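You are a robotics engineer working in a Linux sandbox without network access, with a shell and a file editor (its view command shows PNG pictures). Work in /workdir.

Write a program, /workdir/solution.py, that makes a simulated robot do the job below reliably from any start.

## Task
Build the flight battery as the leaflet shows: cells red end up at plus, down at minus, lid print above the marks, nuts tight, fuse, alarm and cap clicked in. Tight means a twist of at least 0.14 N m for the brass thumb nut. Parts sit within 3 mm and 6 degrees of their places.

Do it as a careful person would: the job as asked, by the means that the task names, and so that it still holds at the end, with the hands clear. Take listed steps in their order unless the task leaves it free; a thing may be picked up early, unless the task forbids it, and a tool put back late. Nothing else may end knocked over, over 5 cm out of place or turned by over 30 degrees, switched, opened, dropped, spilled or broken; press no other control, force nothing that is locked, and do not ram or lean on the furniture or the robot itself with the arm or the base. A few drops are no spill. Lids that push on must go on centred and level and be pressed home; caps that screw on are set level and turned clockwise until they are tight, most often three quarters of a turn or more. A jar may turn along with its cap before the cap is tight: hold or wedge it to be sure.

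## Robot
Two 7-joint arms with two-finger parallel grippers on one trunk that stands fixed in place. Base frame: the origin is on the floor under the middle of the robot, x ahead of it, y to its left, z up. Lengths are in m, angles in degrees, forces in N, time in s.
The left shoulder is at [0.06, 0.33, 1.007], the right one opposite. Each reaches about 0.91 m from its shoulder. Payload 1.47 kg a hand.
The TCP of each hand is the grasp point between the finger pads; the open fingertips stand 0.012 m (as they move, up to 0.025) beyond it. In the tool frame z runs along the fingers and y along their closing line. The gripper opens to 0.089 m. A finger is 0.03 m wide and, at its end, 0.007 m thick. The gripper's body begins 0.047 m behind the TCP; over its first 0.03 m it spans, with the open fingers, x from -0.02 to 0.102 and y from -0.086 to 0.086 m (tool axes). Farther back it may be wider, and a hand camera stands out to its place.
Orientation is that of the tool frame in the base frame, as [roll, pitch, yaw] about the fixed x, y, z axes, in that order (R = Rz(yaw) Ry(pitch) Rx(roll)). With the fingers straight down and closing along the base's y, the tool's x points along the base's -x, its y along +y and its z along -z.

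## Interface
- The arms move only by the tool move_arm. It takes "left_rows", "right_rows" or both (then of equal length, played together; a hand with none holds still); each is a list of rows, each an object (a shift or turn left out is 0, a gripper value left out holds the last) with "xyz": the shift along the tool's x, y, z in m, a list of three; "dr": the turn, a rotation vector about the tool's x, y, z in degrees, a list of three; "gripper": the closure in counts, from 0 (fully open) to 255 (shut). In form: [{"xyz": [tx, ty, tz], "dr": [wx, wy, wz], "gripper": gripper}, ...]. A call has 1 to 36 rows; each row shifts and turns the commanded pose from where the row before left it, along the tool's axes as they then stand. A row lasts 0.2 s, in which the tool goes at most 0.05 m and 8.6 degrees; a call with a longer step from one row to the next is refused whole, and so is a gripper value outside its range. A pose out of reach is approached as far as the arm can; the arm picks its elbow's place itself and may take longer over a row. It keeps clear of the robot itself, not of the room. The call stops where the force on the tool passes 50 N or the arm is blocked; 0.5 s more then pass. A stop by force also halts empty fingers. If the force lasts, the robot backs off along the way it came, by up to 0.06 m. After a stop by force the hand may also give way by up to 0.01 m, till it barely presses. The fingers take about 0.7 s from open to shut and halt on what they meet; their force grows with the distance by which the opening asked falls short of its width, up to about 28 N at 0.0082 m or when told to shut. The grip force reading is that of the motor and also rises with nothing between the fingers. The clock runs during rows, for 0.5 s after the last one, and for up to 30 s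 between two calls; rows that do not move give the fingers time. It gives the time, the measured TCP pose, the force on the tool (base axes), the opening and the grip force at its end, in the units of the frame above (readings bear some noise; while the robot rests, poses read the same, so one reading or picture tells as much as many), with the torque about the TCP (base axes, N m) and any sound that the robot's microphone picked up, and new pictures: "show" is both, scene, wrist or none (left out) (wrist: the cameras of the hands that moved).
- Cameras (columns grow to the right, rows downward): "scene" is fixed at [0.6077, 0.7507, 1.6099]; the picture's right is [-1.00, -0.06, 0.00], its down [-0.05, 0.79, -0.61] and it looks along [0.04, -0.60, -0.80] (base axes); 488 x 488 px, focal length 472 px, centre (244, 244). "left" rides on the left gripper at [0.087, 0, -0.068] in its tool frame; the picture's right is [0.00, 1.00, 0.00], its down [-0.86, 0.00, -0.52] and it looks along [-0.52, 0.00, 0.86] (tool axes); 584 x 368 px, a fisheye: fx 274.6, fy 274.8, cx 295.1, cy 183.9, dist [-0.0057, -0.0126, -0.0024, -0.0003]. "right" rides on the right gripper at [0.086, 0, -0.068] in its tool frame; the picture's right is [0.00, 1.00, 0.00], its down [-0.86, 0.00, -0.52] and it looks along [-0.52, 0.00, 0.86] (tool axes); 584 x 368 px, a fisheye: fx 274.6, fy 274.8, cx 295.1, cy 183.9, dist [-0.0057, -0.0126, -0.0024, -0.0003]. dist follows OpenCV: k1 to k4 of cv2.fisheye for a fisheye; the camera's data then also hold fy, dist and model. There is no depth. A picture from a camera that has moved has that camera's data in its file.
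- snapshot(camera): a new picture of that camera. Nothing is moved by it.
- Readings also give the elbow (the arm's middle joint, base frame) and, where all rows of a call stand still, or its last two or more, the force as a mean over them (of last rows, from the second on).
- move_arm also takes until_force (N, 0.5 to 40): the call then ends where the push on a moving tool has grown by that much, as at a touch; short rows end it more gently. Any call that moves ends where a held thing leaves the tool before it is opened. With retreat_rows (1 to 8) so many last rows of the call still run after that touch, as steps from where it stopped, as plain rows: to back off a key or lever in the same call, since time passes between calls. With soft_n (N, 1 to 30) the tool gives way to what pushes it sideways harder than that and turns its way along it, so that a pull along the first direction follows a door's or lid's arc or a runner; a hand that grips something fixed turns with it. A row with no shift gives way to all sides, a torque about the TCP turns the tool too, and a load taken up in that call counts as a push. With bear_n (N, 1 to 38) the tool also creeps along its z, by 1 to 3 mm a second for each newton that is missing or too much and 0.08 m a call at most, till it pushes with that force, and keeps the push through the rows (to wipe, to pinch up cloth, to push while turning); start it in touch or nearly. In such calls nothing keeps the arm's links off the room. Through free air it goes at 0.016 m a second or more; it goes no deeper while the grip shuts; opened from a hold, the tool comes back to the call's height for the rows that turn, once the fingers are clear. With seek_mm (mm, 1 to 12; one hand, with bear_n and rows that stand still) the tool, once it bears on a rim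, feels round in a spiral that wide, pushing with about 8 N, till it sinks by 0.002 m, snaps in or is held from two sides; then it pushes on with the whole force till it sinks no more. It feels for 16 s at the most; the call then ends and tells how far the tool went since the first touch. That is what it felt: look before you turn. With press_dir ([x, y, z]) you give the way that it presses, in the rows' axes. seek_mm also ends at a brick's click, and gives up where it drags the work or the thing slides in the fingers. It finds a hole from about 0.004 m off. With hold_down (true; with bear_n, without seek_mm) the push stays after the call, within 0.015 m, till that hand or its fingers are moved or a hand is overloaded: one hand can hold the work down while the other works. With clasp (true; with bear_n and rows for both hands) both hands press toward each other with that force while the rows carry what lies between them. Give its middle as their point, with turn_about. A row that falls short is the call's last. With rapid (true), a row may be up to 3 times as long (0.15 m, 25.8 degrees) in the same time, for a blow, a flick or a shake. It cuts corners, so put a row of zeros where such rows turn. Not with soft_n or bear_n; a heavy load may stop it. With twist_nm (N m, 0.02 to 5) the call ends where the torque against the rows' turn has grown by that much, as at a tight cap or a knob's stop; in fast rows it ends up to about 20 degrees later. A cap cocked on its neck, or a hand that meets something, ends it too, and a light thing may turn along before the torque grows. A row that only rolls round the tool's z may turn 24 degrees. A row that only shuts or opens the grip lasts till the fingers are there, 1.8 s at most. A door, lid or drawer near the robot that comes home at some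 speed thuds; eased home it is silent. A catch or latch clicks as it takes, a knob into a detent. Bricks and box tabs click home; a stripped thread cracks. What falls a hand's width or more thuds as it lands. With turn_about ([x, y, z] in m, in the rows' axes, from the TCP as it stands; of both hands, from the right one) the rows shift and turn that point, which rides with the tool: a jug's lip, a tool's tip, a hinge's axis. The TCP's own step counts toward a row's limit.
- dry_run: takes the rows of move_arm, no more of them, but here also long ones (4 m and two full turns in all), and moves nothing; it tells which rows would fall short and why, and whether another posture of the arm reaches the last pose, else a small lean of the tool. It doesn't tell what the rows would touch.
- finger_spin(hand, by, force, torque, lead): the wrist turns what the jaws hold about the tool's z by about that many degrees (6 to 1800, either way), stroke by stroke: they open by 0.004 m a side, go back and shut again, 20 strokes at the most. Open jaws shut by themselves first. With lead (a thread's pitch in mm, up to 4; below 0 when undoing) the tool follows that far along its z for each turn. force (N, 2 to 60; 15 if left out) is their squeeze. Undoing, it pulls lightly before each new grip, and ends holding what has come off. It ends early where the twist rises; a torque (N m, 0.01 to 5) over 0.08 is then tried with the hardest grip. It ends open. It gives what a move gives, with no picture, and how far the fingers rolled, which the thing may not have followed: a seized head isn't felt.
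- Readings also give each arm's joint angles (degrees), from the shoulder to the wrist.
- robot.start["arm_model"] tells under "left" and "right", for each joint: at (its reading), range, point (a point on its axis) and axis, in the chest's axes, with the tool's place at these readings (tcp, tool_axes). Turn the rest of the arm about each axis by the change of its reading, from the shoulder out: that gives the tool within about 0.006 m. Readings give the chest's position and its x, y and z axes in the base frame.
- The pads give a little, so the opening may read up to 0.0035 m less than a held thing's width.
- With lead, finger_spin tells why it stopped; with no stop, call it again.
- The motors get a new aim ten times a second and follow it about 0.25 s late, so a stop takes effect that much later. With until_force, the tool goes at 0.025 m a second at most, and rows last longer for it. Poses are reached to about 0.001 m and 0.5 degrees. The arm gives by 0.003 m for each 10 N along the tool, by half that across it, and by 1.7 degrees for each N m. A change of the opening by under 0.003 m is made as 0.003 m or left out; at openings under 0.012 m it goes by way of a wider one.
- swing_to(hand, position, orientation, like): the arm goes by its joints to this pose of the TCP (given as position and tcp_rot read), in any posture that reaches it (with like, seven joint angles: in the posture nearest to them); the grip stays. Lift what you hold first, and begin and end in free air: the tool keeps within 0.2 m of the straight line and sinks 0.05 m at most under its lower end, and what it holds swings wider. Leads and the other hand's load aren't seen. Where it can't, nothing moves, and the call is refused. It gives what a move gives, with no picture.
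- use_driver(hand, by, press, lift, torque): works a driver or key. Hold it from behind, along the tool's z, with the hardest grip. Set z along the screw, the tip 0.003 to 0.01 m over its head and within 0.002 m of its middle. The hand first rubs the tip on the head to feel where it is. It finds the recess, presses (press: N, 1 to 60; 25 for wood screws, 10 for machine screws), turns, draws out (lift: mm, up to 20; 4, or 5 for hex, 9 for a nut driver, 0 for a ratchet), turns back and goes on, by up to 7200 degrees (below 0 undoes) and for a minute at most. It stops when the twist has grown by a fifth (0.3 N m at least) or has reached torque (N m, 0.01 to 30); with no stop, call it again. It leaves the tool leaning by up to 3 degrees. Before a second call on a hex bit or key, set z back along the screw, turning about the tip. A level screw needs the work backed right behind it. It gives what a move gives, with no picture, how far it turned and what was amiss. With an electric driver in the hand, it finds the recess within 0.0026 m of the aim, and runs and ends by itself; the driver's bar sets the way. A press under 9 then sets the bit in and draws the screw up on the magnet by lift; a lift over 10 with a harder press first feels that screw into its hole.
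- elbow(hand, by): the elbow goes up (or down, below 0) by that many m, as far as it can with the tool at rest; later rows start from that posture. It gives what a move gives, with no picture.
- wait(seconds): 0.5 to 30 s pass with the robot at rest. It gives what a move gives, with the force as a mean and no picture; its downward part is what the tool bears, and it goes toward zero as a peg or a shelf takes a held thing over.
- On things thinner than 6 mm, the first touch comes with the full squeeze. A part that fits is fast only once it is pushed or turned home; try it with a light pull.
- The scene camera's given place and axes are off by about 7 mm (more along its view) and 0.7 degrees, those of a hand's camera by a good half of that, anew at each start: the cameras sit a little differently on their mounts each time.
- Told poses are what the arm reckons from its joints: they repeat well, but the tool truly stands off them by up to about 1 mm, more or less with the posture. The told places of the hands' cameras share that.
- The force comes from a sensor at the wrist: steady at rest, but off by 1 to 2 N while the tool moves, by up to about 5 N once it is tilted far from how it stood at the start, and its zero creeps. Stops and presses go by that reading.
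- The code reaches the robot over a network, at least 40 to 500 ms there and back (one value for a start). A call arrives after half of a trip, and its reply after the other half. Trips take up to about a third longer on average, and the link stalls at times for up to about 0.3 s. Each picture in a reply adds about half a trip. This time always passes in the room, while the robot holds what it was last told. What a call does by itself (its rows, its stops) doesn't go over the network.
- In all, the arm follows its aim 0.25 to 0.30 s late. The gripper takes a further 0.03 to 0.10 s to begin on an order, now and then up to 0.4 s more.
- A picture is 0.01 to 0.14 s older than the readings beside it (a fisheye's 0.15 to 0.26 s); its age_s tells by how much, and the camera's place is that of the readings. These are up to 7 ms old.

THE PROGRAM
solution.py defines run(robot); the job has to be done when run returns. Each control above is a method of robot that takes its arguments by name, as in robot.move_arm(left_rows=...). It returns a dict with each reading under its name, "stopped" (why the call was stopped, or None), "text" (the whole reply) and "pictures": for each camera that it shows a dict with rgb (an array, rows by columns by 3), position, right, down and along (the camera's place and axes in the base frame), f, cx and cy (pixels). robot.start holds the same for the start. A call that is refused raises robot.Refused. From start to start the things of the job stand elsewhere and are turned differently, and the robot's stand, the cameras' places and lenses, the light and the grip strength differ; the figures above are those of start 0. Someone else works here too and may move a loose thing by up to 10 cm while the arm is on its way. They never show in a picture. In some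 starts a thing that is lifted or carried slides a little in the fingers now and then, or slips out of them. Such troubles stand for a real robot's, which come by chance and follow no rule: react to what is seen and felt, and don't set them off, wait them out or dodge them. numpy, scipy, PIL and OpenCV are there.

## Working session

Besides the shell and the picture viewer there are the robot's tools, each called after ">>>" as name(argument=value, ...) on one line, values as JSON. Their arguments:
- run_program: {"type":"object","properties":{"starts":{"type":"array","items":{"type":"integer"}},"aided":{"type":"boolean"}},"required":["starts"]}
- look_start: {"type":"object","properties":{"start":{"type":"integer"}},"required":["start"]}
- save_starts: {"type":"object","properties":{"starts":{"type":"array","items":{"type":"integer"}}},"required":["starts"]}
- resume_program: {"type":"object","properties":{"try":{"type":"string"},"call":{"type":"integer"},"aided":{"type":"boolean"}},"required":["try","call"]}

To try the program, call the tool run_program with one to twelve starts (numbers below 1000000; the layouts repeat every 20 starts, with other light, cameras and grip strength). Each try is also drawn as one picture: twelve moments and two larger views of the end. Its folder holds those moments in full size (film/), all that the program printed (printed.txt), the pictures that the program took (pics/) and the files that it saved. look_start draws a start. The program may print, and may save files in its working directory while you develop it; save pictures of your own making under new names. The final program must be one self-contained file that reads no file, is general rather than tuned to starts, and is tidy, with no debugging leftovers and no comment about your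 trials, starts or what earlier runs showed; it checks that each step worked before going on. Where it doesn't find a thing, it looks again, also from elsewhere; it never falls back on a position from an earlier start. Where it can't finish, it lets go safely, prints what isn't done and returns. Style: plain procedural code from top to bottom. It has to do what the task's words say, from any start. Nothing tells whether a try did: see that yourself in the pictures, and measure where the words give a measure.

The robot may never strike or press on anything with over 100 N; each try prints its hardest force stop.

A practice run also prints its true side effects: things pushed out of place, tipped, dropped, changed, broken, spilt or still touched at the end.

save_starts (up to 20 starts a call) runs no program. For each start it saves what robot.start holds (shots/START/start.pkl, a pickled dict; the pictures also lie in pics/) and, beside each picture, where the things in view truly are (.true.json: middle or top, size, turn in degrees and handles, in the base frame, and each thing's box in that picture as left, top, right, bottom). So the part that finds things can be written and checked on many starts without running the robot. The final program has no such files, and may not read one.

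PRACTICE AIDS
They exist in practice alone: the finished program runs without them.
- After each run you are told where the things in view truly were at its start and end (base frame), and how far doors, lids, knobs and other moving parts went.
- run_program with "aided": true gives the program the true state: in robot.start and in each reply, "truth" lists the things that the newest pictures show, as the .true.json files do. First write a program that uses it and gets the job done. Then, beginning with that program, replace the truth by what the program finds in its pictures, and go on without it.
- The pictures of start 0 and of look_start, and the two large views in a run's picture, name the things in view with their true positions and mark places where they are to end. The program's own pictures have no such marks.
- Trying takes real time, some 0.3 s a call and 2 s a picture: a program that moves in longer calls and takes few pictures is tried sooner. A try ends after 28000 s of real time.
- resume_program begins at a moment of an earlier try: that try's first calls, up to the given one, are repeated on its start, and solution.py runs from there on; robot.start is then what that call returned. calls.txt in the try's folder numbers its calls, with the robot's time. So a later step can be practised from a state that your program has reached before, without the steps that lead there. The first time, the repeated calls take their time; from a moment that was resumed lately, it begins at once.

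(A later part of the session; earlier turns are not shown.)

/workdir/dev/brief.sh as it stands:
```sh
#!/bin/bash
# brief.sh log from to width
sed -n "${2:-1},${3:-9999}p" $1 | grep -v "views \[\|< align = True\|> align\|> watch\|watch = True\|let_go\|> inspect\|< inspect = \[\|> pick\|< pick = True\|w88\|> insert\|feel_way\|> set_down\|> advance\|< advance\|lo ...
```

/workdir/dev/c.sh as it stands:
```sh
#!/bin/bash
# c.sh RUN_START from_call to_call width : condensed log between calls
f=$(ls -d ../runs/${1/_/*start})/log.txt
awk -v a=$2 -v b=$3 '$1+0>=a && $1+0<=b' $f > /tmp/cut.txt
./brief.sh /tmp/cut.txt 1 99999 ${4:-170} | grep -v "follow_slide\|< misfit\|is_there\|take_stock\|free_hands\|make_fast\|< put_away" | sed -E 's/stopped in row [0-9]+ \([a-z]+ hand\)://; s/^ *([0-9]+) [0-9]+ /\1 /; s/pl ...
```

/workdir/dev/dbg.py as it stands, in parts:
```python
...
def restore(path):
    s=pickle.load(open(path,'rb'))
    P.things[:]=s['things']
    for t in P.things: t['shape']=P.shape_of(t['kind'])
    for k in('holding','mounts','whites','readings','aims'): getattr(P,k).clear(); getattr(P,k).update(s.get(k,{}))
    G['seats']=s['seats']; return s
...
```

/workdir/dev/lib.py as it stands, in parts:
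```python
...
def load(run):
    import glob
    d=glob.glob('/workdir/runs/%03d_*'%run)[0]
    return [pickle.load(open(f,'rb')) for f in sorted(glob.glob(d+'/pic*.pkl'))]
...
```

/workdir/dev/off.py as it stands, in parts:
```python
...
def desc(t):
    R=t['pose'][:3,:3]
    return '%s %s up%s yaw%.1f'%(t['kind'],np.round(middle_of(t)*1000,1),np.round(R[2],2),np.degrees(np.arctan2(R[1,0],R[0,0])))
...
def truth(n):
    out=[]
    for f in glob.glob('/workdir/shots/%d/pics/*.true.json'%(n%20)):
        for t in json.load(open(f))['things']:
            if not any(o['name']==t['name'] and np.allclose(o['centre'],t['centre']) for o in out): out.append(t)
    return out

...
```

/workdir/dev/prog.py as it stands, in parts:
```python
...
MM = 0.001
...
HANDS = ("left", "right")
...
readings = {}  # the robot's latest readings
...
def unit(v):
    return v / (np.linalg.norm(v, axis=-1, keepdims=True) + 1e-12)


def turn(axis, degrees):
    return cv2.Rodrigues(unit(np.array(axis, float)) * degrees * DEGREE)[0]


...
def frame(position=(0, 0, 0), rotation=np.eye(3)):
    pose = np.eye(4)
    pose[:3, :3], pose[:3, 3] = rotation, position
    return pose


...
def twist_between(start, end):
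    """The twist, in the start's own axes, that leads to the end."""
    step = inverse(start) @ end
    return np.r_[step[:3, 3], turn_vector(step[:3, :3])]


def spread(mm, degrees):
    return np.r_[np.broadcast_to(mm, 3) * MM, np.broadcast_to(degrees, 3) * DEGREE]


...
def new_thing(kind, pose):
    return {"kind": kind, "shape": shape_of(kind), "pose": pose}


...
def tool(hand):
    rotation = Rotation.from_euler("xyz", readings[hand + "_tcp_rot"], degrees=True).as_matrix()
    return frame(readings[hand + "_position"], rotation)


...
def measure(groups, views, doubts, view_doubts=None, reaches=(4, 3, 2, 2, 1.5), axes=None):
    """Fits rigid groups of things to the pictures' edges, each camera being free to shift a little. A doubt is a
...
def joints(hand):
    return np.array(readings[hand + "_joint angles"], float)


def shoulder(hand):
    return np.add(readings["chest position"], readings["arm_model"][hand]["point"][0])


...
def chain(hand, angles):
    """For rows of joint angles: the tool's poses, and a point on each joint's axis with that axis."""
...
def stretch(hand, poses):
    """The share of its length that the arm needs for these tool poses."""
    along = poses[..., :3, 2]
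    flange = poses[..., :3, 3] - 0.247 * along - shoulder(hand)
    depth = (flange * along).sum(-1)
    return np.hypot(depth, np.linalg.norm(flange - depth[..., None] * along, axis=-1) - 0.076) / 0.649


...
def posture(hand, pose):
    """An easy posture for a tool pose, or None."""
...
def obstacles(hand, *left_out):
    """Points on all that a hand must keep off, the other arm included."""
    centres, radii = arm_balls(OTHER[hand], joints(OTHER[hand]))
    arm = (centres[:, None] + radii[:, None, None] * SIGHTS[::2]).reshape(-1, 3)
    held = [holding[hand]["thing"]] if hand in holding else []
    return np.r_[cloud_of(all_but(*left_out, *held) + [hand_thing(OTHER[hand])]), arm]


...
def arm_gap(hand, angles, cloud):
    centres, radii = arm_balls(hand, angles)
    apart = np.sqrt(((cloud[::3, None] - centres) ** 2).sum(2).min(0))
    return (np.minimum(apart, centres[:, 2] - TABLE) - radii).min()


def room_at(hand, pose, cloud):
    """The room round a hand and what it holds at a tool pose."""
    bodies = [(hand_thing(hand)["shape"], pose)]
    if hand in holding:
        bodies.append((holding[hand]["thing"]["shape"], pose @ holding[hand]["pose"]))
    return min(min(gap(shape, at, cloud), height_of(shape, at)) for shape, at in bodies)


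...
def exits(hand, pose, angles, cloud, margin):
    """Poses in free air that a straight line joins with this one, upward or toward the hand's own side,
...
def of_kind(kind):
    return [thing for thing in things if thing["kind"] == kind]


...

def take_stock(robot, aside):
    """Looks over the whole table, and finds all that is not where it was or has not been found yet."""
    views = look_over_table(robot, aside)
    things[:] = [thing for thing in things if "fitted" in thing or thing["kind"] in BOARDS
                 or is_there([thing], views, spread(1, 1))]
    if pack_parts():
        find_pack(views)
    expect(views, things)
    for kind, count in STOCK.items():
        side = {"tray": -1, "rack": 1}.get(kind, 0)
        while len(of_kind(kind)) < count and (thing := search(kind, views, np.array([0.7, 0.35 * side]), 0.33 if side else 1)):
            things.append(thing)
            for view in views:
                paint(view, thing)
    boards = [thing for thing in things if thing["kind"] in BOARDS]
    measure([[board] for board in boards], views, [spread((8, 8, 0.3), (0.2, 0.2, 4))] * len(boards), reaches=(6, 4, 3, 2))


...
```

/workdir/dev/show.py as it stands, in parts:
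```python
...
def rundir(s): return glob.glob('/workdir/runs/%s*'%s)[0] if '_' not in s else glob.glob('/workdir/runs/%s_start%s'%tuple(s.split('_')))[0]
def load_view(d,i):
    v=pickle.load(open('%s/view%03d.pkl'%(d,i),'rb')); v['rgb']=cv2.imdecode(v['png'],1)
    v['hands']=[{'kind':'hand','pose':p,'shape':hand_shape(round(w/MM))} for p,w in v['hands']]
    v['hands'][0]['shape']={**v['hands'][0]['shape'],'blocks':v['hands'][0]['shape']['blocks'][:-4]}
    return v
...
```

```bash
cd /workdir/dev; grep "RESULT\|heard\|tool P" ../runs/024*/log.txt | cut -c11-150 | sed 's/RESULT //' | awk '{printf "%s | ", $0; if (NR%2==0) print ""}'; echo; grep -A40 "> press_home" ../runs/024*/log.txt | cut -c1-170 | tail -32
```

```text
tool P[ 654.9 -385.6  807.8] z[-0.07 -0.8  -0.59] x[-0.05 -0.59  0.81] | tool P[564.   22.4 901.8] z[ 0.58 -0.01 -0.81] x[-0.81  0.02 -0.58] | 
down 1 h 8.2 [0.21 2.56] [-0.3  0.5 -0.1] | down 2 h 7.6 [-0.06  2.8 ] [-0.1 -0.1  0.8] | 
down 3 h 7.6 [-0.02  2.8 ] [-0.2 -0.2  2. ] | down 4 h 7.5 [-0.02  2.84] [-0.4 -0.4  3.7] | 
down 5 h 7.6 [-0.12  2.88] [-1.2 -0.9  5. ] | down 6 h 7.6 [-0.28  3.11] [-1.4 -1.2  6.4] | 
down 7 h 7.6 [-0.23  3.  ] [ 0.2 -0.4  6.8] | down 8 h 7.6 [-0.18  3.1 ] [-1.6 -0.9  8.2] | 
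down 9 h 7.6 [-0.28  3.08] [-0.8 -1.2  9.4] | down 10 h 7.6 [-0.28  3.08] [-1.5 -1.5 10.5] | 
seen h 7.6 [-0.28  2.93] [-1.4 -1.5 10.5] | up 0 h 7.5 [-0.38  2.89] [-0.6 -1.2  9.5] | 
up 1 h 7.5 [-0.44  2.85] [-0.3 -0.5  8.1] | up 2 h 7.5 [-0.44  2.81] [ 0.3 -0.2  6.7] | 
up 3 h 7.5 [-0.38  2.83] [-0.4 -0.3  5.5] | up 4 h 7.6 [-0.38  2.53] [1.3 0.4 3.9] | 
up 5 h 7.5 [-0.32  2.49] [0.9 0.7 3. ] | up 6 h 7.6 [-0.22  2.44] [ 0.3 -0.4  2.4] | 
up 7 h 7.5 [-0.26  2.3 ] [0.3 0.1 0.9] | up 8 h 8.0 [0.   2.06] [-0.2 -0.1 -0.1] | 
up 9 h 9.3 [-0.36  2.26] [0.3 0.2 0. ] | up 10 h 10.6 [-0.16  2.36] [-0.4  0.2 -0.3] | 
down 1 h 8.6 [0.37 0.41] [ 0.2 -0.1 -0.4] | down 2 h 8.5 [0.16 0.24] [-0.3 -0.3  1. ] | 
down 3 h 7.9 [0.06 0.08] [-0.3 -0.2  2.5] | down 4 h 7.6 [-0.04  0.08] [-0.4 -0.5  2.6] | 
down 5 h 6.7 [-0.26  0.18] [-0.6 -0.3  3.8] | down 6 h 6.3 [-0.36  0.28] [-0.8 -0.5  4. ] | 
down 7 h 6.2 [-0.38  0.32] [-1.6 -1.2  6.1] | down 8 h 6.0 [-0.18  0.3 ] [-1.4 -0.4  7. ] | 
down 9 h 5.7 [-0.38  0.5 ] [-2.8 -1.5  7.9] | down 10 h 5.7 [-0.48  0.5 ] [-2.3 -0.8  7.8] | 
down 11 h 5.7 [-0.48  0.64] [-2.5 -1.2  9.5] | down 12 h 5.6 [-0.64  0.88] [-3.  -1.7 10.1] | 
seen h 5.7 [-0.44  0.24] [-2.9 -1.5 10.2] | up 0 h 5.7 [-0.44  0.14] [-1.4 -1.1  8.9] | 
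up 1 h 5.7 [-0.49  0.3 ] [-2.  -0.6  8.1] | up 2 h 5.7 [-0.48  0.2 ] [-0.2  0.1  6.2] | 
up 3 h 5.7 [-0.49  0.22] [-0.7  0.3  5.3] | up 4 h 5.7 [-0.49  0.18] [-0.3  0.6  4. ] | 
up 5 h 5.9 [-0.39  0.14] [0.  1.2 2.9] | up 6 h 6.4 [-0.03  0.25] [0.3 1.4 2.5] | 
up 7 h 6.4 [-0.06  0.31] [0.2 0.8 2.6] | up 8 h 7.0 [0.29 0.11] [1.3 1.4 1.9] | 
up 9 h 7.4 [ 0.65 -0.24] [ 1.8 -0.2  1.7] | up 10 h 8.2 [0.91 0.12] [ 1.  -0.2  1. ] | 
up 11 h 10.2 [ 0.42 -0.63] [ 0.5 -0.5  0. ] | up 12 h 10.7 [ 0.66 -0.52] [ 0.1 -0.2 -0.2] | 
down 1 h 8.3 [-0.06  0.17] [0.3 0.1 0.1] | down 2 h 8.3 [-0.08  0.56] [1.1 0.  1.5] | 
down 3 h 7.2 [-0.28  0.35] [0.9 0.1 2.4] | down 4 h 6.7 [-0.32  0.35] [ 0.4 -0.3  2.9] | 
down 5 h 6.4 [-0.22  0.55] [ 0.4 -0.4  3.3] | down 6 h 6.3 [-0.32  0.44] [0.4 0.3 4.5] | 
down 7 h 6.2 [-0.34  0.58] [-0.1  0.   5.9] | down 8 h 6.1 [-0.3   0.58] [-0.7 -0.6  7.2] | 
down 9 h 6.0 [-0.35  0.62] [-1.4 -1.2  8.8] | down 10 h 6.0 [-0.31  0.62] [-1.  -1.1  8.5] | 
down 11 h 6.1 [-0.37  0.76] [-1.7 -1.8 10.1] | seen h 6.1 [-0.71  0.28] [-1.7 -1.7 10.1] | 
up 0 h 6.1 [-0.67  0.28] [-1.7 -1.5  9.8] | up 1 h 6.1 [-0.67  0.18] [ 0.1 -0.9  8.4] | 
up 2 h 6.0 [-0.65  0.2 ] [-0.6 -0.6  7.2] | up 3 h 6.1 [-0.69  0.2 ] [ 0.  -0.2  6.3] | 
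up 4 h 6.1 [-0.68  0.16] [0.5 0.4 4.5] | up 5 h 6.1 [-0.68  0.12] [1.2 0.9 3.5] | 
up 6 h 6.2 [-0.58 -0.02] [1.8 1.6 2.7] | up 7 h 6.7 [ 0.18 -0.01] [1.6 0.7 2.1] | 
up 8 h 7.4 [0.54 0.01] [1.  0.3 0.8] | up 9 h 7.9 [0.44 0.05] [ 0.7 -0.3  0.7] | 
up 10 h 9.6 [ 0.2  -0.19] [ 0.4  0.2 -0.1] | up 11 h 10.8 [-0.1 -0.3] [ 0.6 -0.1  0. ] | 
down 1 h 8.8 [-0.05  0.06] [-0.1 -0.2  0.1] | down 2 h 7.7 [0.09 0.1 ] [ 0.3 -0.2  1.9] | 
down 3 h 6.9 [ 0.43 -0.05] [0.9 0.3 3. ] | down 4 h 6.5 [0.49 0.05] [ 0.3 -0.2  3.7] | 
down 5 h 6.3 [ 0.49 -0.15] [ 0.1 -0.2  4.1] | down 6 h 6.2 [ 0.33 -0.12] [-0.6 -0.4  5.6] | 
down 7 h 6.1 [ 0.23 -0.08] [-1.1 -1.   6.6] | down 8 h 5.9 [0.03 0.06] [-1.8 -1.2  7.9] | 
down 9 h 5.4 [-0.29  0.2 ] [-1.5 -0.3  8.3] | down 10 h 5.4 [-0.29  0.3 ] [-1.6 -0.4  8.7] | 
down 11 h 5.2 [-0.39  0.34] [-2.  -0.9  9.7] | down 12 h 4.5 [-0.61  0.34] [-0.7 -0.7  9.6] | 
down 13 h 4.1 [-0.71  0.54] [-2.4 -1.1 11.2] | down 14 h 3.8 [-0.57  0.52] [-1.6 -1.5 12.1] | 
down 15 h 3.5 [-0.79  0.66] [-2.7 -2.  13.5] | down 16 h 3.4 [-0.83  0.68] [-2.4 -2.4 14. ] | 
down 17 h 3.3 [-0.79  0.82] [-2.9 -2.7 15. ] | . move_arm right [565.   23.2 878.4] F [-1.7, -0.7, 11.1] T [-0.16, -0.27, -0.13] w28.8  heard: snap | 
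down 18 h -0.2 [-0.77  0.73] [-1.3 -1.3 12.1] | seen h -0.2 [-0.21  0.19] [-1.5 -1.3 12.3] | 
sits True -0.00018963041229502764 | press True | 
seen True 0.00012093720646932926 | 
1118 1843 > press_home(fuse[588.5  23.2 860.9] up[ 0.   -0.01  1.  ] yaw-90.9 m0.74 f0.88 seat(fuse [-41.   0.  20.]))
1121 1847  . move_arm left [621.2 113.8 851.2] F [-0.9, -0.2, 0.6] T [0.09, -0.08, 0.12] w59.9  
1124 1857  < height_over(fuse[588.5  23.2 860.9] up[ 0.   -0.01  1.  ] yaw-90.9 m0.74 f0.88 seat(fuse [-41.   0.  20.])) = -0.0002 
1126 1858  views [(22, 'l')]
1126 1858   < height_over(fuse[588.5  23.2 860.9] up[ 0.   -0.01  1.  ] yaw-90.9 m0.74 f0.88 seat(fuse [-41.   0.  20.])) = -0.0002 
1126 1858   measure#12 sits fuse 103/124 d[ 0.27  0.69 -0.7 ] r[-0.5  0.5 -0.1]; lid 260/270 d[ 0.08  0.35 -0.47] r[-0. -0.  0.]
1126 1858   < height_over(fuse[588.5  23.2 861.7] up[ 0.01 -0.01  1.  ] yaw-90.8 m0.74 f0.88 seat(fuse [-41.   0.  20.])) = -0.0002 
1126 1858  < sits(fuse[588.5  23.2 860.9] up[ 0.   -0.01  1.  ] yaw-90.9 m0.74 f0.88 seat(fuse [-41.   0.  20.]) [[0.0001, 0.0001, 0.0001, 0.0009, 0.0009, 0.0009],[0.0015
1127 1858  . move_arm left [587.8  23.3 944.4] F [-0.8, -0.2, 0.4] T [0.03, -0.13, 0.01] w0.0  
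1129 1861  . move_arm left [588.3  23.3 901.4] F [-0.7, -0.1, 0.5] T [0.02, -0.1, 0.01] w0.0  
1132 1866 < press_home = True 
1132 1866 RESULT press True
1133 1866 . move_arm left [588.   23.4 941.8] F [-0.7, -0.3, 0.3] T [0.04, -0.11, 0.01] w88.7  
1136 1871 views [(23, 'l')]
1140 1879 views [(24, 'l')]
1140 1879  < height_over(fuse[588.3  22.9 861.9] up[0. 0. 1.] yaw-90.7 m0.74 f0.88 seat(fuse [-41.   0.  20.])) = 0.0000 
1140 1879  measure#13 sits fuse 301/345 d[-0.14  0.35 -0.58] r[-0.1  0.7  0.1]; lid 626/705 d[ 0.16  0.05 -0.7 ] r[-0.  -0.1  0. ]
1140 1879  < height_over(fuse[588.2  23.3 861.8] up[ 0.   -0.01  1.  ] yaw-90.6 m0.74 f0.88 seat(fuse [-41.   0.  20.])) = 0.0001 
1140 1879 < sits(fuse[588.3  22.9 861.9] up[0. 0. 1.] yaw-90.7 m0.74 f0.88 seat(fuse [-41.   0.  20.]) [[0.001, 0.001, 0.001, 0.0052, 0.0052, 0.0052],[0.001, 0.001, 0.001
1140 1879 RESULT seen True 0.00012093720646932926
1140 1879 END real 154 cpu 9 mem 135
```

```bash
cd /workdir/dev
for d in ../runs/021*; do echo $d; grep "measure#[0-9]* take_stock" $d/log.txt | sed -E 's/ +/ /g; s/measure#//; s/take_stock//; s/r\[[^]]*\]//g' | cut -c1-150 | awk '{print $1,$3,$4,$5,$(NF>9?9:8),$0}' | sed -E 's/^([0-9]+) ([0-9]+) .* (tray [0-9/]+).*(rack [0-9/]+).*/\1:m\2 \3 \4;/' | tr '\n' ' '; echo; done; cat show.py | head -50; cat off.py
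```

```text
../runs/021_start221
53:m1 tray 2172/2444 rack 2766/3880; 108:m22 tray 2169/2421 rack 2801/3918; 457:m76 tray 2189/2437 rack 3127/4195; 590:m101 tray 2050/2406 rack 3283/4209; 638:m116 tray 2208/2451 rack 3297/4434; 681:m130 tray 2178/2435 rack 3341/4384; 749:m144 tray 2018/2412 rack 3308/4197; 792:m158 tray 2228/2456 rack 3314/4463; 861:m172 tray 2171/2433 rack 3316/4370; 904:m186 tray 2046/2410 rack 3319/4207; 946:m200 tray 2239/2453 rack 3268/4469; 
../runs/021_start225
53:m1 tray 2289/2454 rack 2701/3779; 345:m50 tray 2223/2393 rack 2931/3953; 1111:m181 tray 2223/2395 rack 517/5454; 1264:m200 tray 2108/2342 rack 486/5105; 1411:m220 tray 2231/2438 rack 500/5810; 1561:m240 tray 2235/2391 rack 507/5476; 1716:m259 tray 2114/2359 rack 503/5115; 1875:m280 tray 2236/2442 rack 504/5839; 2026:m299 tray 2226/2399 rack 518/5491; 2174:m320 tray 2112/2353 rack 470/5081; 2322:m340 tray 2225/2439 rack 505/5845; 
../runs/021_start227
53:m1 tray 2136/2453 rack 2619/3607; 385:m56 tray 2090/2445 rack 3054/3951; 732:m120 tray 2087/2425 rack 2234/4870; 770:m129 tray 1969/2297 rack 2273/4242; 809:m138 tray 2177/2499 rack 3536/4728; 847:m147 tray 2064/2423 rack 3213/4464; 885:m156 tray 1946/2297 rack 3194/4164; 923:m165 tray 2244/2497 rack 3569/4672; 961:m174 tray 2116/2426 rack 3230/4507; 999:m183 tray 1933/2301 rack 3184/4146; 1037:m192 tray 2225/2488 rack 3538/4683; 
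../runs/021_start229
53:m1 tray 1789/2163 rack 2302/3540; 345:m50 tray 1815/2173 rack 2576/3777; 907:m150 tray 1482/2174 rack 668/5158; 1210:m194 tray 1972/2176 rack 705/5141; 1312:m210 tray 1995/2229 rack 655/4811; 1498:m233 tray 1947/2176 rack 793/5096; 1648:m251 tray 2043/2220 rack 681/4799; 1801:m278 tray 1875/2229 rack 916/5226; 1951:m305 tray 1961/2193 rack 843/5082; 2105:m328 tray 1991/2224 rack 735/4770; 2259:m347 tray 1843/2223 rack 934/5129; 
../runs/021_start232
53:m1 tray 2486/2760 rack 2303/3190; 975:m144 tray 1390/1527 rack 300/552; 995:m149 tray 1624/1803 rack 222/377; 1017:m154 tray 1343/1516 rack 301/522; 1037:m159 tray 1387/1535 rack 286/513; 1057:m164 tray 1629/1809 rack 209/359; 1079:m169 tray 1429/1609 rack 293/527; 1099:m174 tray 1393/1530 rack 292/520; 1119:m179 tray 1622/1811 rack 196/342; 1141:m184 tray 1443/1609 rack 296/522; 
../runs/021_start238
53:m1 tray 2005/2216 rack 2169/3042; 730:m110 tray 2072/2259 rack 1641/4565; 1303:m205 tray 2132/2306 rack 1663/4569; 1458:m234 tray 2154/2378 rack 1752/4646; 1630:m267 tray 1909/2197 rack 2080/4827; 1781:m294 tray 2122/2315 rack 2948/4673; 1929:m320 tray 2137/2376 rack 3518/4678; 
# show.py run_dir scale radius m40 v12 ... : overlays of measures (m) or views (v) into a.png
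from off import *
def rundir(s): return glob.glob('/workdir/runs/%s*'%s)[0] if '_' not in s else glob.glob('/workdir/runs/%s_start%s'%tuple(s.split('_')))[0]
def load_view(d,i):
    v=pickle.load(open('%s/view%03d.pkl'%(d,i),'rb')); v['rgb']=cv2.imdecode(v['png'],1)
    v['hands']=[{'kind':'hand','pose':p,'shape':hand_shape(round(w/MM))} for p,w in v['hands']]
    v['hands'][0]['shape']={**v['hands'][0]['shape'],'blocks':v['hands'][0]['shape']['blocks'][:-4]}
    return v
def load_meas(d,i):
    m=pickle.load(open('%s/meas%03d.pkl'%(d,i),'rb')); V=[load_view(d,k) for k in m['views']]
    T=[new_thing(k,p) for k,b,p in m['targets']]; things[:]=[new_thing(k,p) for k,p in m['things'] if not any(k==t['kind'] and apart(p,t['pose'])<0.005 for t in T)]+T
    return m,V,T
def overlay(v,T,s,r,centre):
    im=draw(v,[],s,(centre,r) if r else None,1.4); lo=np.round(pixels_of(v,centre)).astype(int)-r if r else np.zeros(2)
    for t in T:
        pts,tan=visible_edges(t,v['camera'][:3,3],all_but(t)+v['hands'])
        if not len(pts): continue
        uv=((pixels_of(v,pts)-lo+0.5)*s-0.5).round().astype(int); ok=(uv>=0).all(1)&(uv[:,0]<im.shape[1]-1)&(uv[:,1]<im.shape[0]-1)
        for a in(0,1): im[uv[ok,1]+a,uv[ok,0]]=(0,255,255)
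    return im
def refit_cameras(V,T,doubt=spread(2,0.4)):
    for v in V:
        tw=np.zeros(6); st=doubt**-2.0
        for reach in(7,5,3,2,1.5):
            cam=v['camera']@twisted(tw); M=np.diag(st); p=-st*tw
            for t in T:
                pts,tan=visible_edges(t,cam[:3,3],all_but(t)+v['hands']); k=in_picture(v,project(v,carry(inverse(cam),pts)),6)
                if k.any():
                    o,w,sl=edge_terms(v,cam,pts[k],tan[k],reach); J=-twist_terms(cam,pts[k],sl); M+=J.T@(J*w[:,None]); p+=J.T@(w*o)
            tw+=np.linalg.solve(M,p)
        v['camera']=v['camera']@twisted(tw); print('view',v['id'],'shift',tw[:3]*1000,np.degrees(tw[3:]))
if __name__=='__main__':
    d=rundir(sys.argv[1]); s=float(sys.argv[2]); r=int(sys.argv[3]); ims=[]
    for a in sys.argv[4:]:
        if a[0]=='m':
            m,V,T=load_meas(d,int(a[1:])); V=[{**v,'camera':c} for v,c in zip(V,m['refined'])] if 'refined' in m else V
            ims+=[overlay(v,T,s,r,middle_of(T[0])) for v in V]
        else:
            i,_,k=a[1:].partition(':'); v=load_view(d,int(i)); things[:]=[new_thing(*x) for x in v['things']]
            c=min(of_kind(k),key=lambda t:np.linalg.norm(pixels_of(v,middle_of(t))-(292,184))) if k else None
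            ims.append(overlay(v,things if a[0]=='v' else [],s,r if k else 0,middle_of(c) if k else np.zeros(3)))
    lib.sheet(ims,max(1,min(len(ims),1400//ims[0].shape[1])))
# offline helpers
import os; os.environ['OMP_NUM_THREADS']=os.environ['OPENBLAS_NUM_THREADS']='1'
import pickle,glob,json,time,sys,lib
import prog as P
from prog import *
cv2.setNumThreads(1)
np.set_printoptions(precision=2,suppress=True,linewidth=170)
def mk(p):
    h=p['cam']; readings[h+'_position']=p['tcp'][0]; readings[h+'_tcp_rot']=Rotation.from_matrix(p['tcp'][1]).as_euler('xyz',degrees=True); readings[h+'_gripper_width']=p['width']
    o=OTHER[h]; readings[o+'_position']=[0,0,0]; readings[o+'_tcp_rot']=[0,0,0]; readings[o+'_gripper_width']=0.08
    return view_from(h,p)
def survey_views(n):
    d=glob.glob('/workdir/runs/00[78]_start%d'%(100+n))[0]
    pics=[pickle.load(open(f,'rb')) for f in sorted(glob.glob(d+'/pic*.pkl'))]
    mounts.clear()
    for h in HANDS: assert calibrate(h,[mk(p) for p in pics if p['tag']=='finger' and p['cam']==h])
    return [mk(p) for p in pics if p['tag']=='survey']
def draw(view,ths,s=1,box=None,gam=1.2):
    im=(255*(view['rgb']/255.)**(1/gam)).astype(np.uint8); lo=np.zeros(2)
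    if box is not None:
        c,r=box; lo=np.round(pixels_of(view,c)).astype(int)-r; im=cv2.warpAffine(im,np.float32([[1,0,-lo[0]],[0,1,-lo[1]]]),(2*r,2*r))
    im=cv2.resize(im,None,fx=s,fy=s,interpolation=cv2.INTER_CUBIC)
    for t in ths:
        pts,_=visible_edges(t,view['camera'][:3,3],[x for x in ths if x is not t]+view['hands'])
        if not len(pts): continue
        uv=((pixels_of(view,pts)-lo+0.5)*s-0.5).round().astype(int); ok=(uv>=0).all(1)&(uv[:,0]<im.shape[1])&(uv[:,1]<im.shape[0])
        im[uv[ok,1],uv[ok,0]]=(0,255,255)
    return im
def desc(t):
    R=t['pose'][:3,:3]
    return '%s %s up%s yaw%.1f'%(t['kind'],np.round(middle_of(t)*1000,1),np.round(R[2],2),np.degrees(np.arctan2(R[1,0],R[0,0])))
KIND={'pack base':'base','blue cell':'cell','cell grid':'grid','copper link':'link','side panel':'panel','pack lid':'lid','brass thumb nut':'nut'}
def truth(n):
    out=[]
    for f in glob.glob('/workdir/shots/%d/pics/*.true.json'%(n%20)):
        for t in json.load(open(f))['things']:
            if not any(o['name']==t['name'] and np.allclose(o['centre'],t['centre']) for o in out): out.append(t)
    return out

def edge_terms(view,cam,pts,tan,reach):
    l=edge_lines(view,cam,pts,tan); return (*edge_offsets(view,l,reach),l[2])
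```

```bash
cd /workdir/dev; cat > t22.py <<'EOF'
from show import *
d=rundir(sys.argv[1]); a,b=int(sys.argv[2]),int(sys.argv[3])
import re
calls={}
for l in open(d+'/log.txt'):
    if ' views [' in l:
        for i in re.findall(r'\((\d+),',l): calls[int(i)]=int(l.split()[0])
out=[]
for i,c in calls.items():
    if not a<=c<=b: continue
    v=load_view(d,i); things[:]=[new_thing(*x) for x in v['things']]
    r=of_kind('rack')[0]; p=r['pose']
    (g,n),=measure([[r]],[v],[spread((2,2,0.3),(0.2,0.2,1))],[spread(1,0.3)],(4,3,2))
    if n>250: out.append('%d:v%d %.2f'%(c,i,g/n))
print(' | '.join(out))
EOF
python3 t22.py 021_225 345 1111; grep "> advance\|> pick" ../runs/021_start225/log.txt | awk '$1>345 && $1<1000' | cut -c1-130 | sed -E 's/ +/ /g' | grep pick
```

```text
349:v79 0.88 | 353:v80 0.81 | 357:v81 0.77 | 396:v91 0.72 | 400:v92 0.74 | 404:v93 0.77 | 415:v94 0.70 | 444:v102 0.76 | 468:v107 0.59 | 472:v109 0.58 | 479:v110 0.78 | 479:v111 0.60 | 486:v112 0.75 | 516:v118 0.76 | 520:v120 0.77 | 527:v122 0.76 | 557:v127 0.72 | 563:v129 0.57 | 567:v131 0.55 | 574:v132 0.77 | 574:v133 0.53 | 581:v134 0.74 | 626:v145 0.62 | 629:v146 0.81 | 633:v147 0.85 | 651:v150 0.62 | 655:v152 0.61 | 662:v154 0.67 | 669:v155 0.45 | 674:v156 0.52 | 680:v157 0.45 | 695:v160 0.32 | 699:v162 0.29 | 703:v164 0.30 | 707:v166 0.32 | 711:v168 0.30 | 718:v170 0.29 | 724:v171 0.38 | 744:v175 0.16 | 749:v176 0.11 | 753:v178 0.12 | 757:v180 0.14 | 764:v182 0.15 | 770:v184 0.05 | 777:v186 0.27 | 792:v188 0.09 | 798:v189 0.08 | 798:v190 0.15 | 802:v191 0.08 | 802:v192 0.17 | 809:v193 0.08 | 809:v194 0.15 | 828:v196 0.06 | 831:v197 0.12 | 840:v199 0.00 | 883:v209 0.13 | 901:v212 0.12 | 947:v218 0.08 | 955:v220 0.13 | 959:v221 0.28 | 963:v222 0.17 | 985:v225 0.13 | 990:v226 0.18 | 994:v228 0.20 | 998:v230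 0.23 | 1008:v232 0.19 | 1018:v234 0.20 | 1028:v236 0.22 | 1038:v238 0.21 | 1042:v240 0.18 | 1052:v242 0.17 | 1062:v244 0.19 | 1072:v246 0.12 | 1087:v248 0.08 | 1090:v249 0.04 | 1093:v250 0.08 | 1096:v251 0.09 | 1107:v254 0.16 | 1110:v255 0.25
 353 527 > pick(cell[646.1 258.6 782. ] up[0.01 0. 1. ] yaw-180.0 m0.79 f0.90 plan(left c0.1 Y place lean 0 open 37/37))
 400 593 > pick(cell[704.2 238. 782.4] up[-0.01 -0. -1. ] yaw-82.9 m0.73 f0.74 plan(left c0.2 Y place lean 5 open 37/37))
 448 660 > pick(grid[ 769.8 -271.7 759.2] up[ 0. -0. 1.] yaw82.4 m0.69 f0.85 plan(right c1.7 Y place lean 0 open 33/44))
 493 728 > pick(link[512.5 -81.2 747.5] up[-0.02 0.03 1. ] yaw-69.7 m0.80 f0.90 plan(left c0.4 Y place lean 0 open 15/21))
 541 802 > pick(link[ 523.6 -310.2 748.3] up[0. 0. 1.] yaw89.7 m0.73 f0.84 plan(right c0.4 Y place lean 0 open 21/21))
 587 868 > pick(link[ 627.8 -302.4 755.9] up[-0.01 -0. 1. ] yaw42.9 m0.85 f0.86 plan(right c0.4 Y place lean 0 open 10/21))
 629 927 > pick(panel[781.5 313.9 791.9] up[0. 0.02 1. ] yaw100.9 m0.78 f0.83 plan(left c3.5 Y place lean 0 open 19/8))
 674 1001 > pick(panel[858.9 330.7 792.1] up[0. 0. 1.] yaw101.1 m0.80 f0.69 plan(left c6.8 Y place lean 0 open 19/8))
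 730 1074 > pick(lid[ 901.1 -257.4 755.1] up[0.06 0. 1. ] yaw171.1 m0.87 f0.88 plan(right c3.5 Y place lean 42 open 58/58))
 777 1146 > pick(nut[ 595.7 -353.4 754.3] up[0.01 0. 1. ] yaw24.4 m0.78 f0.86 plan(right c0.1 Y place lean 0 open 36/36))
 844 1334 > pick(nut[ 527.7 -234.5 746.4] up[ 0. -0. 1.] yaw96.0 m0.65 f0.60 plan(right c0.1 Y place lean 0 open 36/36))
 967 1701 > pick(fuse[ 654.5 -401.7 744. ] up[-0. 1. 0.01] yaw174.9 m0.74 f0.88 plan(right c5.2 X place lean 36 open 45/45
```

```bash
cd /workdir/dev; python3 show.py 021_225 0.8 0 v155 v157 v160 v171 v175 v184; ./c.sh 021_225 622 700 200 | grep -v "align\|measure_held" | head -50
```

```text
629 < pt(panel[781.5 313.9 791.9] up[0. 0.02 1.] yaw100.9 arr [0.0,0.0] [-0.0162,-0.0,0.079]) = plan(left c3.5 Y place lean 0 open 19/8) 3s
633 m100 pick panel 132/135 d[0.11 -0.11 0.56] r[0.3 -0.1 0.1]
633 m101 pick panel 420/486 d[0.04 0.14 0.3] r[0.1 -0. 0.1]
634 . left [775.1 312.6 897.2] F [-0.8,0.1,0.7] w18.7 
636 . left [779. 313.3 854.] F [-0.8,0.0,0.5] w18.7 
637 . left [779.9 313.2 848.4] F [-0.9,0.2,0.6] w18.7 
638 . left [779.6 313.2 847.6] F [-1.0,-0.1,0.6] w3.6 
651 m103 panel 179/189 d[-0.13 -0.26 -0.48] r[0. 0.2 0.1]; base 248/410 d[-0.04 0.19 -0.11] r[0. 0. -0.]
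655 m104 panel 182/198 d[-0.12 0.03 -0.21] r[0.1 0.2 0.1]; base 270/395 d[-0.5 -0.12 -0.] r[-0. 0. -0.1]
657 . left [574.9 -14.3 848.8] F [-1.1,0.4,1.0] w2.9  TOUCH 
657 < height 0.0010 
658 . left [574. -14.1 849.1] F [-0.7,0.2,1.4] w7.9 
662 < height 0.0010 
662 m105 sits panel 201/254 d[-0.47 -0.46 -1.84] r[0.2 1.3 0.2]; base 298/340 d[0.09 -0.28 0.07] r[0. 0. 0.2]
662 < height -0.0019 
662 sits True 
674 < pt(panel[858.9 330.7 792.1] up[0. 0. 1.] yaw101.1 arr [0.0,0.0] [0.0162,0.0,0.079]) = plan(left c6.8 Y place lean 0 open 19/8) 
680 m106 pick panel 163/172 d[0.13 0.02 0.17] r[-0.3 -0.2 -0.1]
680 m107 pick panel 470/552 d[-0.06 0.07 0.28] r[-0. 0. 0.]
681 . left [831.1 325.6 891.6] F [-0.9,0.2,0.6] w18.7 
683 . left [849.3 329.4 852.4] F [-0.8,0.2,0.5] w18.7 
684 . left [851.7 329. 846.1] F [-1.0,0.3,0.4] w18.7 
685 . left [851.3 328.7 846.2] F [-0.5,0.2,0.9] w7.2 
695 m109 panel 166/179 d[-0.03 1.09 -0.99] r[2.4 -0.1 -0.1]; base 208/354 d[-2.48 -3.39 0.45] r[0. 0. -0.4]
695 m110 panel 166/183 d[-0.04 -1.65 -1.71] r[2.3 -0.1 -0.1]; base 212/357 d[-2.63 -2.53 0.58] r[0. 0. -0.5]
699 m111 panel 157/173 d[0.03 0.12 -0.74] r[0.1 -0.1 -0.2]; base 280/423 d[0.91 -0.98 0.16] r[0. 0. -0.1]
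```

View /workdir/dev/a.png

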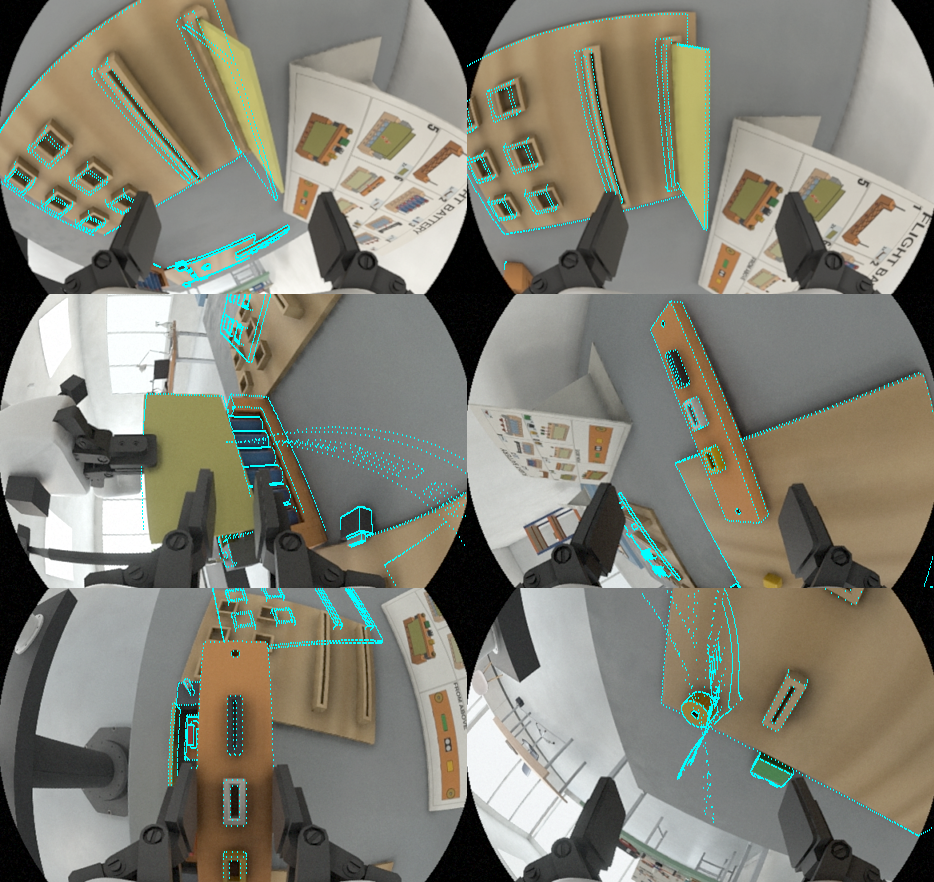

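```bash
cd /workdir/dev
ls ../runs/021_start225 | grep -v "^view\|^meas\|^state"; cat > t23.py <<'EOF'
from off import *
for n in range(20):
    s=pickle.load(open('/workdir/shots/%d/start.pkl'%n,'rb')); readings.update({k:v for k,v in s.items() if k!='pictures'})
    T=truth(n); out=[]
    for t in sorted([t for t in T if t['name']=='side panel'],key=lambda t:t['centre'][0]):
        c=np.array(t['centre']); yaw=t.get('yaw',t.get('turn',0))
        if n==0 and not out: print(t)
        R=turn(Z,yaw); r=[]
        for offs in ((0,),(-50,0,50)):
            best=1
            for o in offs:
              for lean in (-15,-8,0,8,15):
                p=c+R[:,0]*o*MM+Z*0.0565
                rot=R@turn(Y,lean)@np.diag([1.,-1,-1])
                inward=unit((shoulder('left')-p)*(1,1,0))
                for d in np.arange(0,0.12,0.002):
                    if stretch('left',frame(p+inward*d+0.015*Z,rot))<0.985: best=min(best,d); break
            r.append(int(best*1000))
        out.append((c[:2].round(3).tolist(),yaw,r))
    print(n,out)
EOF
python3 t23.py
```

```text
calls.txt
film
film.png
log.txt
pics
printed.txt
prog_used.py
solution.py
swings.txt
{'name': 'side panel', 'centre': [0.713, 0.255, 0.793], 'size': [0.158, 0.003, 0.089], 'yaw': -96.0, 'tilt': 1, 'foot_top_z': [0.748, 0.837], 'box': [198, 252, 219, 338]}
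0 [([0.713, 0.255], -96.0, [0, 0]), ([0.783, 0.249], -96.0, [22, 20])]
1 [([0.746, 0.269], -85.0, [0, 0]), ([0.815, 0.275], -85.0, [42, 40])]
2 [([0.727, 0.302], -84.0, [0, 0]), ([0.796, 0.309], -84.0, [24, 24])]
3 [([0.726, 0.24], -90.0, [0, 0]), ([0.796, 0.24], -90.0, [30, 30])]
4 [([0.733, 0.27], -93.0, [0, 0]), ([0.802, 0.266], -93.0, [38, 38])]
5 [([0.782, 0.313], -79.0, [4, 0]), ([0.851, 0.327], -79.0, [74, 70])]
6 [([0.752, 0.301], -98.0, [0, 0]), ([0.821, 0.291], -98.0, [52, 52])]
7 [([0.789, 0.323], -96.0, [18, 18]), ([0.859, 0.316], -96.0, [90, 90])]
8 [([0.776, 0.385], -85.0, [12, 12]), ([0.846, 0.392], -85.0, [82, 82])]
9 [([0.773, 0.313], -79.0, [0, 0]), ([0.842, 0.326], -79.0, [64, 60])]
10 [([0.77, 0.256], -74.0, [0, 0]), ([0.837, 0.275], -74.0, [52, 40])]
11 [([0.711, 0.178], -88.0, [0, 0]), ([0.781, 0.18], -88.0, [16, 10])]
12 [([0.733, 0.346], -106.0, [0, 0]), ([0.801, 0.328], -106.0, [18, 12])]
13 [([0.781, 0.356], -87.0, [16, 14]), ([0.851, 0.36], -87.0, [86, 84])]
14 [([0.772, 0.373], -102.0, [0, 0]), ([0.841, 0.358], -102.0, [62, 54])]
15 [([0.769, 0.295], -75.0, [0, 0]), ([0.837, 0.312], -75.0, [54, 46])]
16 [([0.748, 0.23], -91.0, [0, 0]), ([0.818, 0.229], -91.0, [54, 54])]
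17 [([0.756, 0.241], -98.0, [0, 0]), ([0.826, 0.232], -98.0, [66, 66])]
18 [([0.752, 0.377], -90.0, [0, 0]), ([0.822, 0.377], -90.0, [56, 56])]
19 [([0.766, 0.256], -97.0, [4, 2]), ([0.835, 0.248], -97.0, [74, 72])]
```

```bash
cd /workdir/dev; awk '$1+0>=925 && $1+0<=980' ../runs/021_start232/log.txt | grep -v "height_over\|measure#" | cut -c1-175 | sed -E 's/ +/ /g' | head -70
```

```text
 925 1443 . move_arm left [647.5 20. 880.3] F [-1.2, 0.6, 0.1] T [-0.09, -0.17, 0.0] w36.7 
 926 1446 < let_go = None 
 929 1447 views [(214, 'l'), (215, 'r')]
 929 1447 < sits(nut[648.7 20.7 860.3] up[0. 0. 1.] yaw25.0 m0.76 f0.63 seat(nut [89. 0. 12.]) [[0.0001, 0.0001, 0.0001, 0.0009, 0.0009, 0.0009],[0.0015, 0.0015, 0.0015, 0
 929 1447 < insert = None 5s
 929 1447 > make_fast(nut[649.1 20.4 859.5] up[0. 0. 1.] yaw-50.0 m0.76 f0.63 seat(nut [89. 0. 12.]))
 929 1447 > spin(nut[649.1 20.4 859.5] up[0. 0. 1.] yaw-50.0 m0.76 f0.63 seat(nut [89. 0. 12.]) 1440.0000)
 931 1450 . move_arm left [647.5 19.2 924.9] F [-1.5, 0.3, 0.1] T [-0.05, -0.21, 0.01] w59.7 
 934 1456 views [(216, 'l')]
 934 1456 < sits(nut[649.1 20.4 859.5] up[0. 0. 1.] yaw-50.0 m0.76 f0.63 seat(nut [89. 0. 12.]) [[0.0001, 0.0001, 0.0001, 0.0009, 0.0009, 0.0009],[0.0015, 0.0015, 0.0015,
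 935 1456 . move_arm left [649.2 20.2 928.2] F [-1.4, 0.4, 0.0] T [-0.06, -0.19, 0.01] w36.7 
 937 1458 . move_arm left [648.4 20.8 886.8] F [-1.1, 0.2, 0.3] T [-0.03, -0.15, 0.01] w36.7 
 938 1460 . move_arm left [648.7 20.5 880.7] F [-1.0, 0.4, 0.1] T [-0.06, -0.15, 0.02] w36.7 
 939 1461 . finger_spin left [648.8 20.6 878.4] F [-1.7, 0.4, 0.3] T [-0.06, -0.24, 0.02] w30.8 fingers rolled: 1050.0 | strokes: 7
 940 1521 . finger_spin left [648.9 21. 877.6] F [-1.2, 0.5, 0.5] T [-0.07, -0.16, 0.01] w30.8 fingers rolled: 360.0 | strokes: 3
 940 1547 > let_go(left 0.0360)
 941 1547 . move_arm left [648.9 21. 877.6] F [-1.3, 0.5, 0.4] T [-0.08, -0.18, 0.01] w35.9 
 942 1550 < let_go = None 
 942 1550 < spin = False 
 943 1550 . move_arm left [648.8 21.3 922.3] F [-1.1, 0.4, -0.3] T [-0.06, -0.15, 0.01] w88.5 
 943 1551 travel FAILED left P[659.3 -9.8 917.6] z[ 0.31 0.4 -0.87] x[-0.95 0.19 -0.25]
 943 1551 travel FAILED left P[679.4 28.4 917.6] z[-0.15 -0.48 -0.87] x[-0.69 0.68 -0.25]
 943 1551 travel FAILED left P[645.9 52.1 917.6] z[ 0.44 -0.23 -0.87] x[-0.79 -0.56 -0.25]
 943 1551 travel FAILED left P[620.7 4.4 917.6] z[ 0.44 -0.23 -0.87] x[ 0.02 0.97 -0.25]
 943 1551 travel FAILED left P[635.1 49.3 917.6] z[ 0.5 -0.07 -0.87] x[-0.55 -0.8 -0.25]
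 943 1551 travel FAILED left P[ 420. 500. 1000.] z[ 0.26 0. -0.97] x[0.97 0. 0.26]
 944 1551 . move_arm right [ 419.6 -499.7 999.8] F [-0.2, -0.5, -0.2] T [0.08, -0.02, 0.01] w88.5 
 948 1558 views [(217, 'r')]
 953 1568 views [(218, 'r')]
 953 1568 < sits(nut[648.5 20.3 856.7] up[-0. -0. 1.] yaw-50.0 m0.76 f0.63 seat(nut [89. 0. 12.]) [[0.001, 0.001, 0.001, 0.0052, 0.0052, 0.0052],[0.001, 0.001, 0.001, 0.0
 953 1568 < make_fast = True 3s
 953 1568 < advance = True 11s
 953 1568 > tighten_nuts()
 953 1568 > spin(nut[533.9 156.5 855.5] up[0. 0. 1.] yaw-50.0 m0.84 f0.82 seat(nut [-89. 0. 12.]) 2160)
 955 1571 . move_arm left [648.8 21.4 922.2] F [-1.1, 0.4, -0.3] T [-0.07, -0.16, 0.01] w59.7 
 955 1572 travel FAILED left P[533.9 156.5 924. ] z[ 0. 0. -1.] x[ 0.65 -0.76 0. ]
 956 1572 . move_arm left [648.8 21.4 922.3] F [-1.2, 0.3, -0.3] T [-0.04, -0.16, 0.02] w59.7 
 956 1573 travel FAILED left P[533.9 156.5 924. ] z[ 0. 0. -1.] x[-0.65 0.76 0. ]
 956 1573 travel FAILED left P[ 420. 500. 1000.] z[ 0.26 0. -0.97] x[0.97 0. 0.26]
 957 1573 . move_arm right [ 421. -499.5 1000.1] F [0.1, -0.7, -0.1] T [0.12, 0.03, 0.02] w60.5 
 957 1574 travel FAILED left P[ 420. 500. 1000.] z[ 0.26 0. -0.97] x[0.97 0. 0.26]
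 957 1574 travel FAILED right P[533.9 156.5 924. ] z[ 0. 0. -1.] x[-0.65 0.76 0. ]
 957 1574 travel FAILED left P[ 420. 500. 1000.] z[ 0.26 0. -0.97] x[0.97 0. 0.26]
 958 1574 . move_arm right [ 421. -499.4 1000.1] F [0.3, -0.6, -0.2] T [0.09, 0.05, 0.02] w60.5 
 958 1575 travel FAILED left P[ 420. 500. 1000.] z[ 0.26 0. -0.97] x[0.97 0. 0.26]
 958 1575 travel FAILED right P[533.9 156.5 924. ] z[ 0. 0. -1.] x[ 0.65 -0.76 0. ]
 958 1575 SETBACK spin there is no clear way to the pack
 958 1575 > free_hands()
 958 1575 travel FAILED left P[648.8 21.3 972.3] z[ 0. -0.01 -1. ] x[-0.94 0.34 -0.01]
 958 1575 travel FAILED left P[ 420. 500. 1000.] z[ 0.26 0. -0.97] x[0.97 0. 0.26]
 958 1575 travel FAILED left P[ 420. 500. 1000.] z[ 0.26 0. -0.97] x[0.97 0. 0.26]
 958 1575 < free_hands = None 
 958 1575 > take_stock(0.0000)
 959 1575 . move_arm left [648.8 21.3 922.3] F [-1.2, 0.4, -0.2] T [-0.06, -0.16, 0.01] w88.5 
 959 1576 travel FAILED left P[561.8 420. 927.2] z[ 0.52 0. -0.86] x[0.86 0. 0.52]
 959 1576 travel FAILED left P[561.9 420. 977.2] z[ 0.52 0. -0.86] x[0.86 0. 0.52]
 959 1576 travel FAILED left P[781.8 380. 927.2] z[ 0.52 0. -0.86] x[0.86 0. 0.52]
 959 1576 travel FAILED left P[781.9 380. 977.2] z[ 0.52 0. -0.86] x[0.86 0. 0.52]
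 959 1576 travel FAILED left P[753.1 129.9 927.2] z[ 0.5 -0.13 -0.86] x[ 0.83 -0.22 0.52]
 959 1576 travel FAILED left P[753.2 129.9 977.2] z[ 0.5 -0.13 -0.86] x[ 0.83 -0.22 0.52]
 959 1576 travel FAILED left P[543.1 129.9 927.2] z[ 0.5 -0.13 -0.86] x[ 0.83 -0.22 0.52]
 959 1576 travel FAILED left P[543.2 129.9 977.2] z[ 0.5 -0.13 -0.86] x[ 0.83 -0.22 0.52]
 959 1576 travel FAILED left P[ 420. 500. 1000.] z[ 0.26 0. -0.97] x[0.97 0. 0.26]
 959 1576 travel FAILED left P[ 420. 500. 1000.] z[ 0.26 0. -0.97] x[0.97 0. 0.26]
 960 1576 . move_arm right [ 421. -499.5 1000.1] F [0.1, -0.6, -0.3] T [0.09, 0.03, 0.02] w88.5 
 963 1582 views [(219, 'r')]
 966 1585 views [(220, 'r')]
 969 1588 views [(221, 'r')]
 974 1595 views [(222, 'r')]
 975 1598 > find_pack()
```

```bash
cd /workdir/dev; cat > t24.py <<'EOF'
from off import *
import dbg
s=dbg.restore('/workdir/runs/021_start232/state0958.pkl')
for h in HANDS: print(h,joints(h),readings[h+'_elbow'])
print(readings['arm_model']['left']['range'])
h='left'; start=tool(h); cloud=obstacles(h)
print(room_at(h,start,cloud),arm_gap(h,joints(h),cloud), twist_between(chain(h,joints(h)[None])[0][0],start))
print([ (round(e[0],2),e[2].round()) for e in exits(h,start,joints(h),cloud,0.009)])
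print(posture(h,start))
for t in things:
    if 'fitted' not in t or t['kind']=='base': print(desc(t))
EOF
python3 t24.py; tail -12 ../runs/021_start232/swings.txt | head -3; grep -n "" ../runs/021_start232/calls.txt | sed -n 931,935p | cut -c1-250
```

```text
left [   7.9   47.    34.8   62.6  -24.8   76.9 -160.9] [0.297, 0.2669, 1.1749]
right [-29.2 -24.9   0.7 139.6   9.4  52.3 -33.4] [-0.0061, -0.292, 1.2949]
[[-175.0, 175.0], [-116.0, 118.0], [-175.0, 175.0], [-3.0, 181.0], [-175.0, 175.0], [-95.0, 178.0], [-175.0, 175.0]]
0.04 0.1983934128681305 [-0.  0. -0. -0. -0. -0.]
[]
None
tray [ 695.5 -130.4  748. ] up[-0.  0.  1.] yaw-86.4
rack [688.8 358.3 749.7] up[ 0. -0.  1.] yaw-105.7
fuse [ 599.2 -300.9  744.4] up[ 0.02 -1.   -0.03] yaw74.8
cap [ 611.6 -115.3  755. ] up[-0.07 -1.   -0.03] yaw124.3
alarm [664.6 -86.5 755.6] up[-0.05  1.   -0.  ] yaw-175.8
base [591.7  88.5 799.3] up[-0.  0.  1.] yaw-49.6
False [-28. -25.  -0. 140.   9.  52. -33.] [-10.  -4.   0. 141.  22.  13. -29.] [-13.  -4.   3. 141.  22.  14. -29.]
False [-13.  -4.   3. 141.  22.  14. -30.] [-5. 33.  0. 91.  5. 26. -8.] [-4. 33. -0. 90.  6. 26. -9.]
False [ 10.  18.   3. 107.   1.  24.  -4.] [ 22.  -2.  -0. 139. -17.  12.  22.] [ 21.  -2.   1. 139. -18.  12.  23.]
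931:931 1451.6 s move_arm
932:932 1454.5 s swing_to
933:933 1455.6 s wait
934:934 1455.7 s snapshot
935:935 1456.8 s move_arm
```

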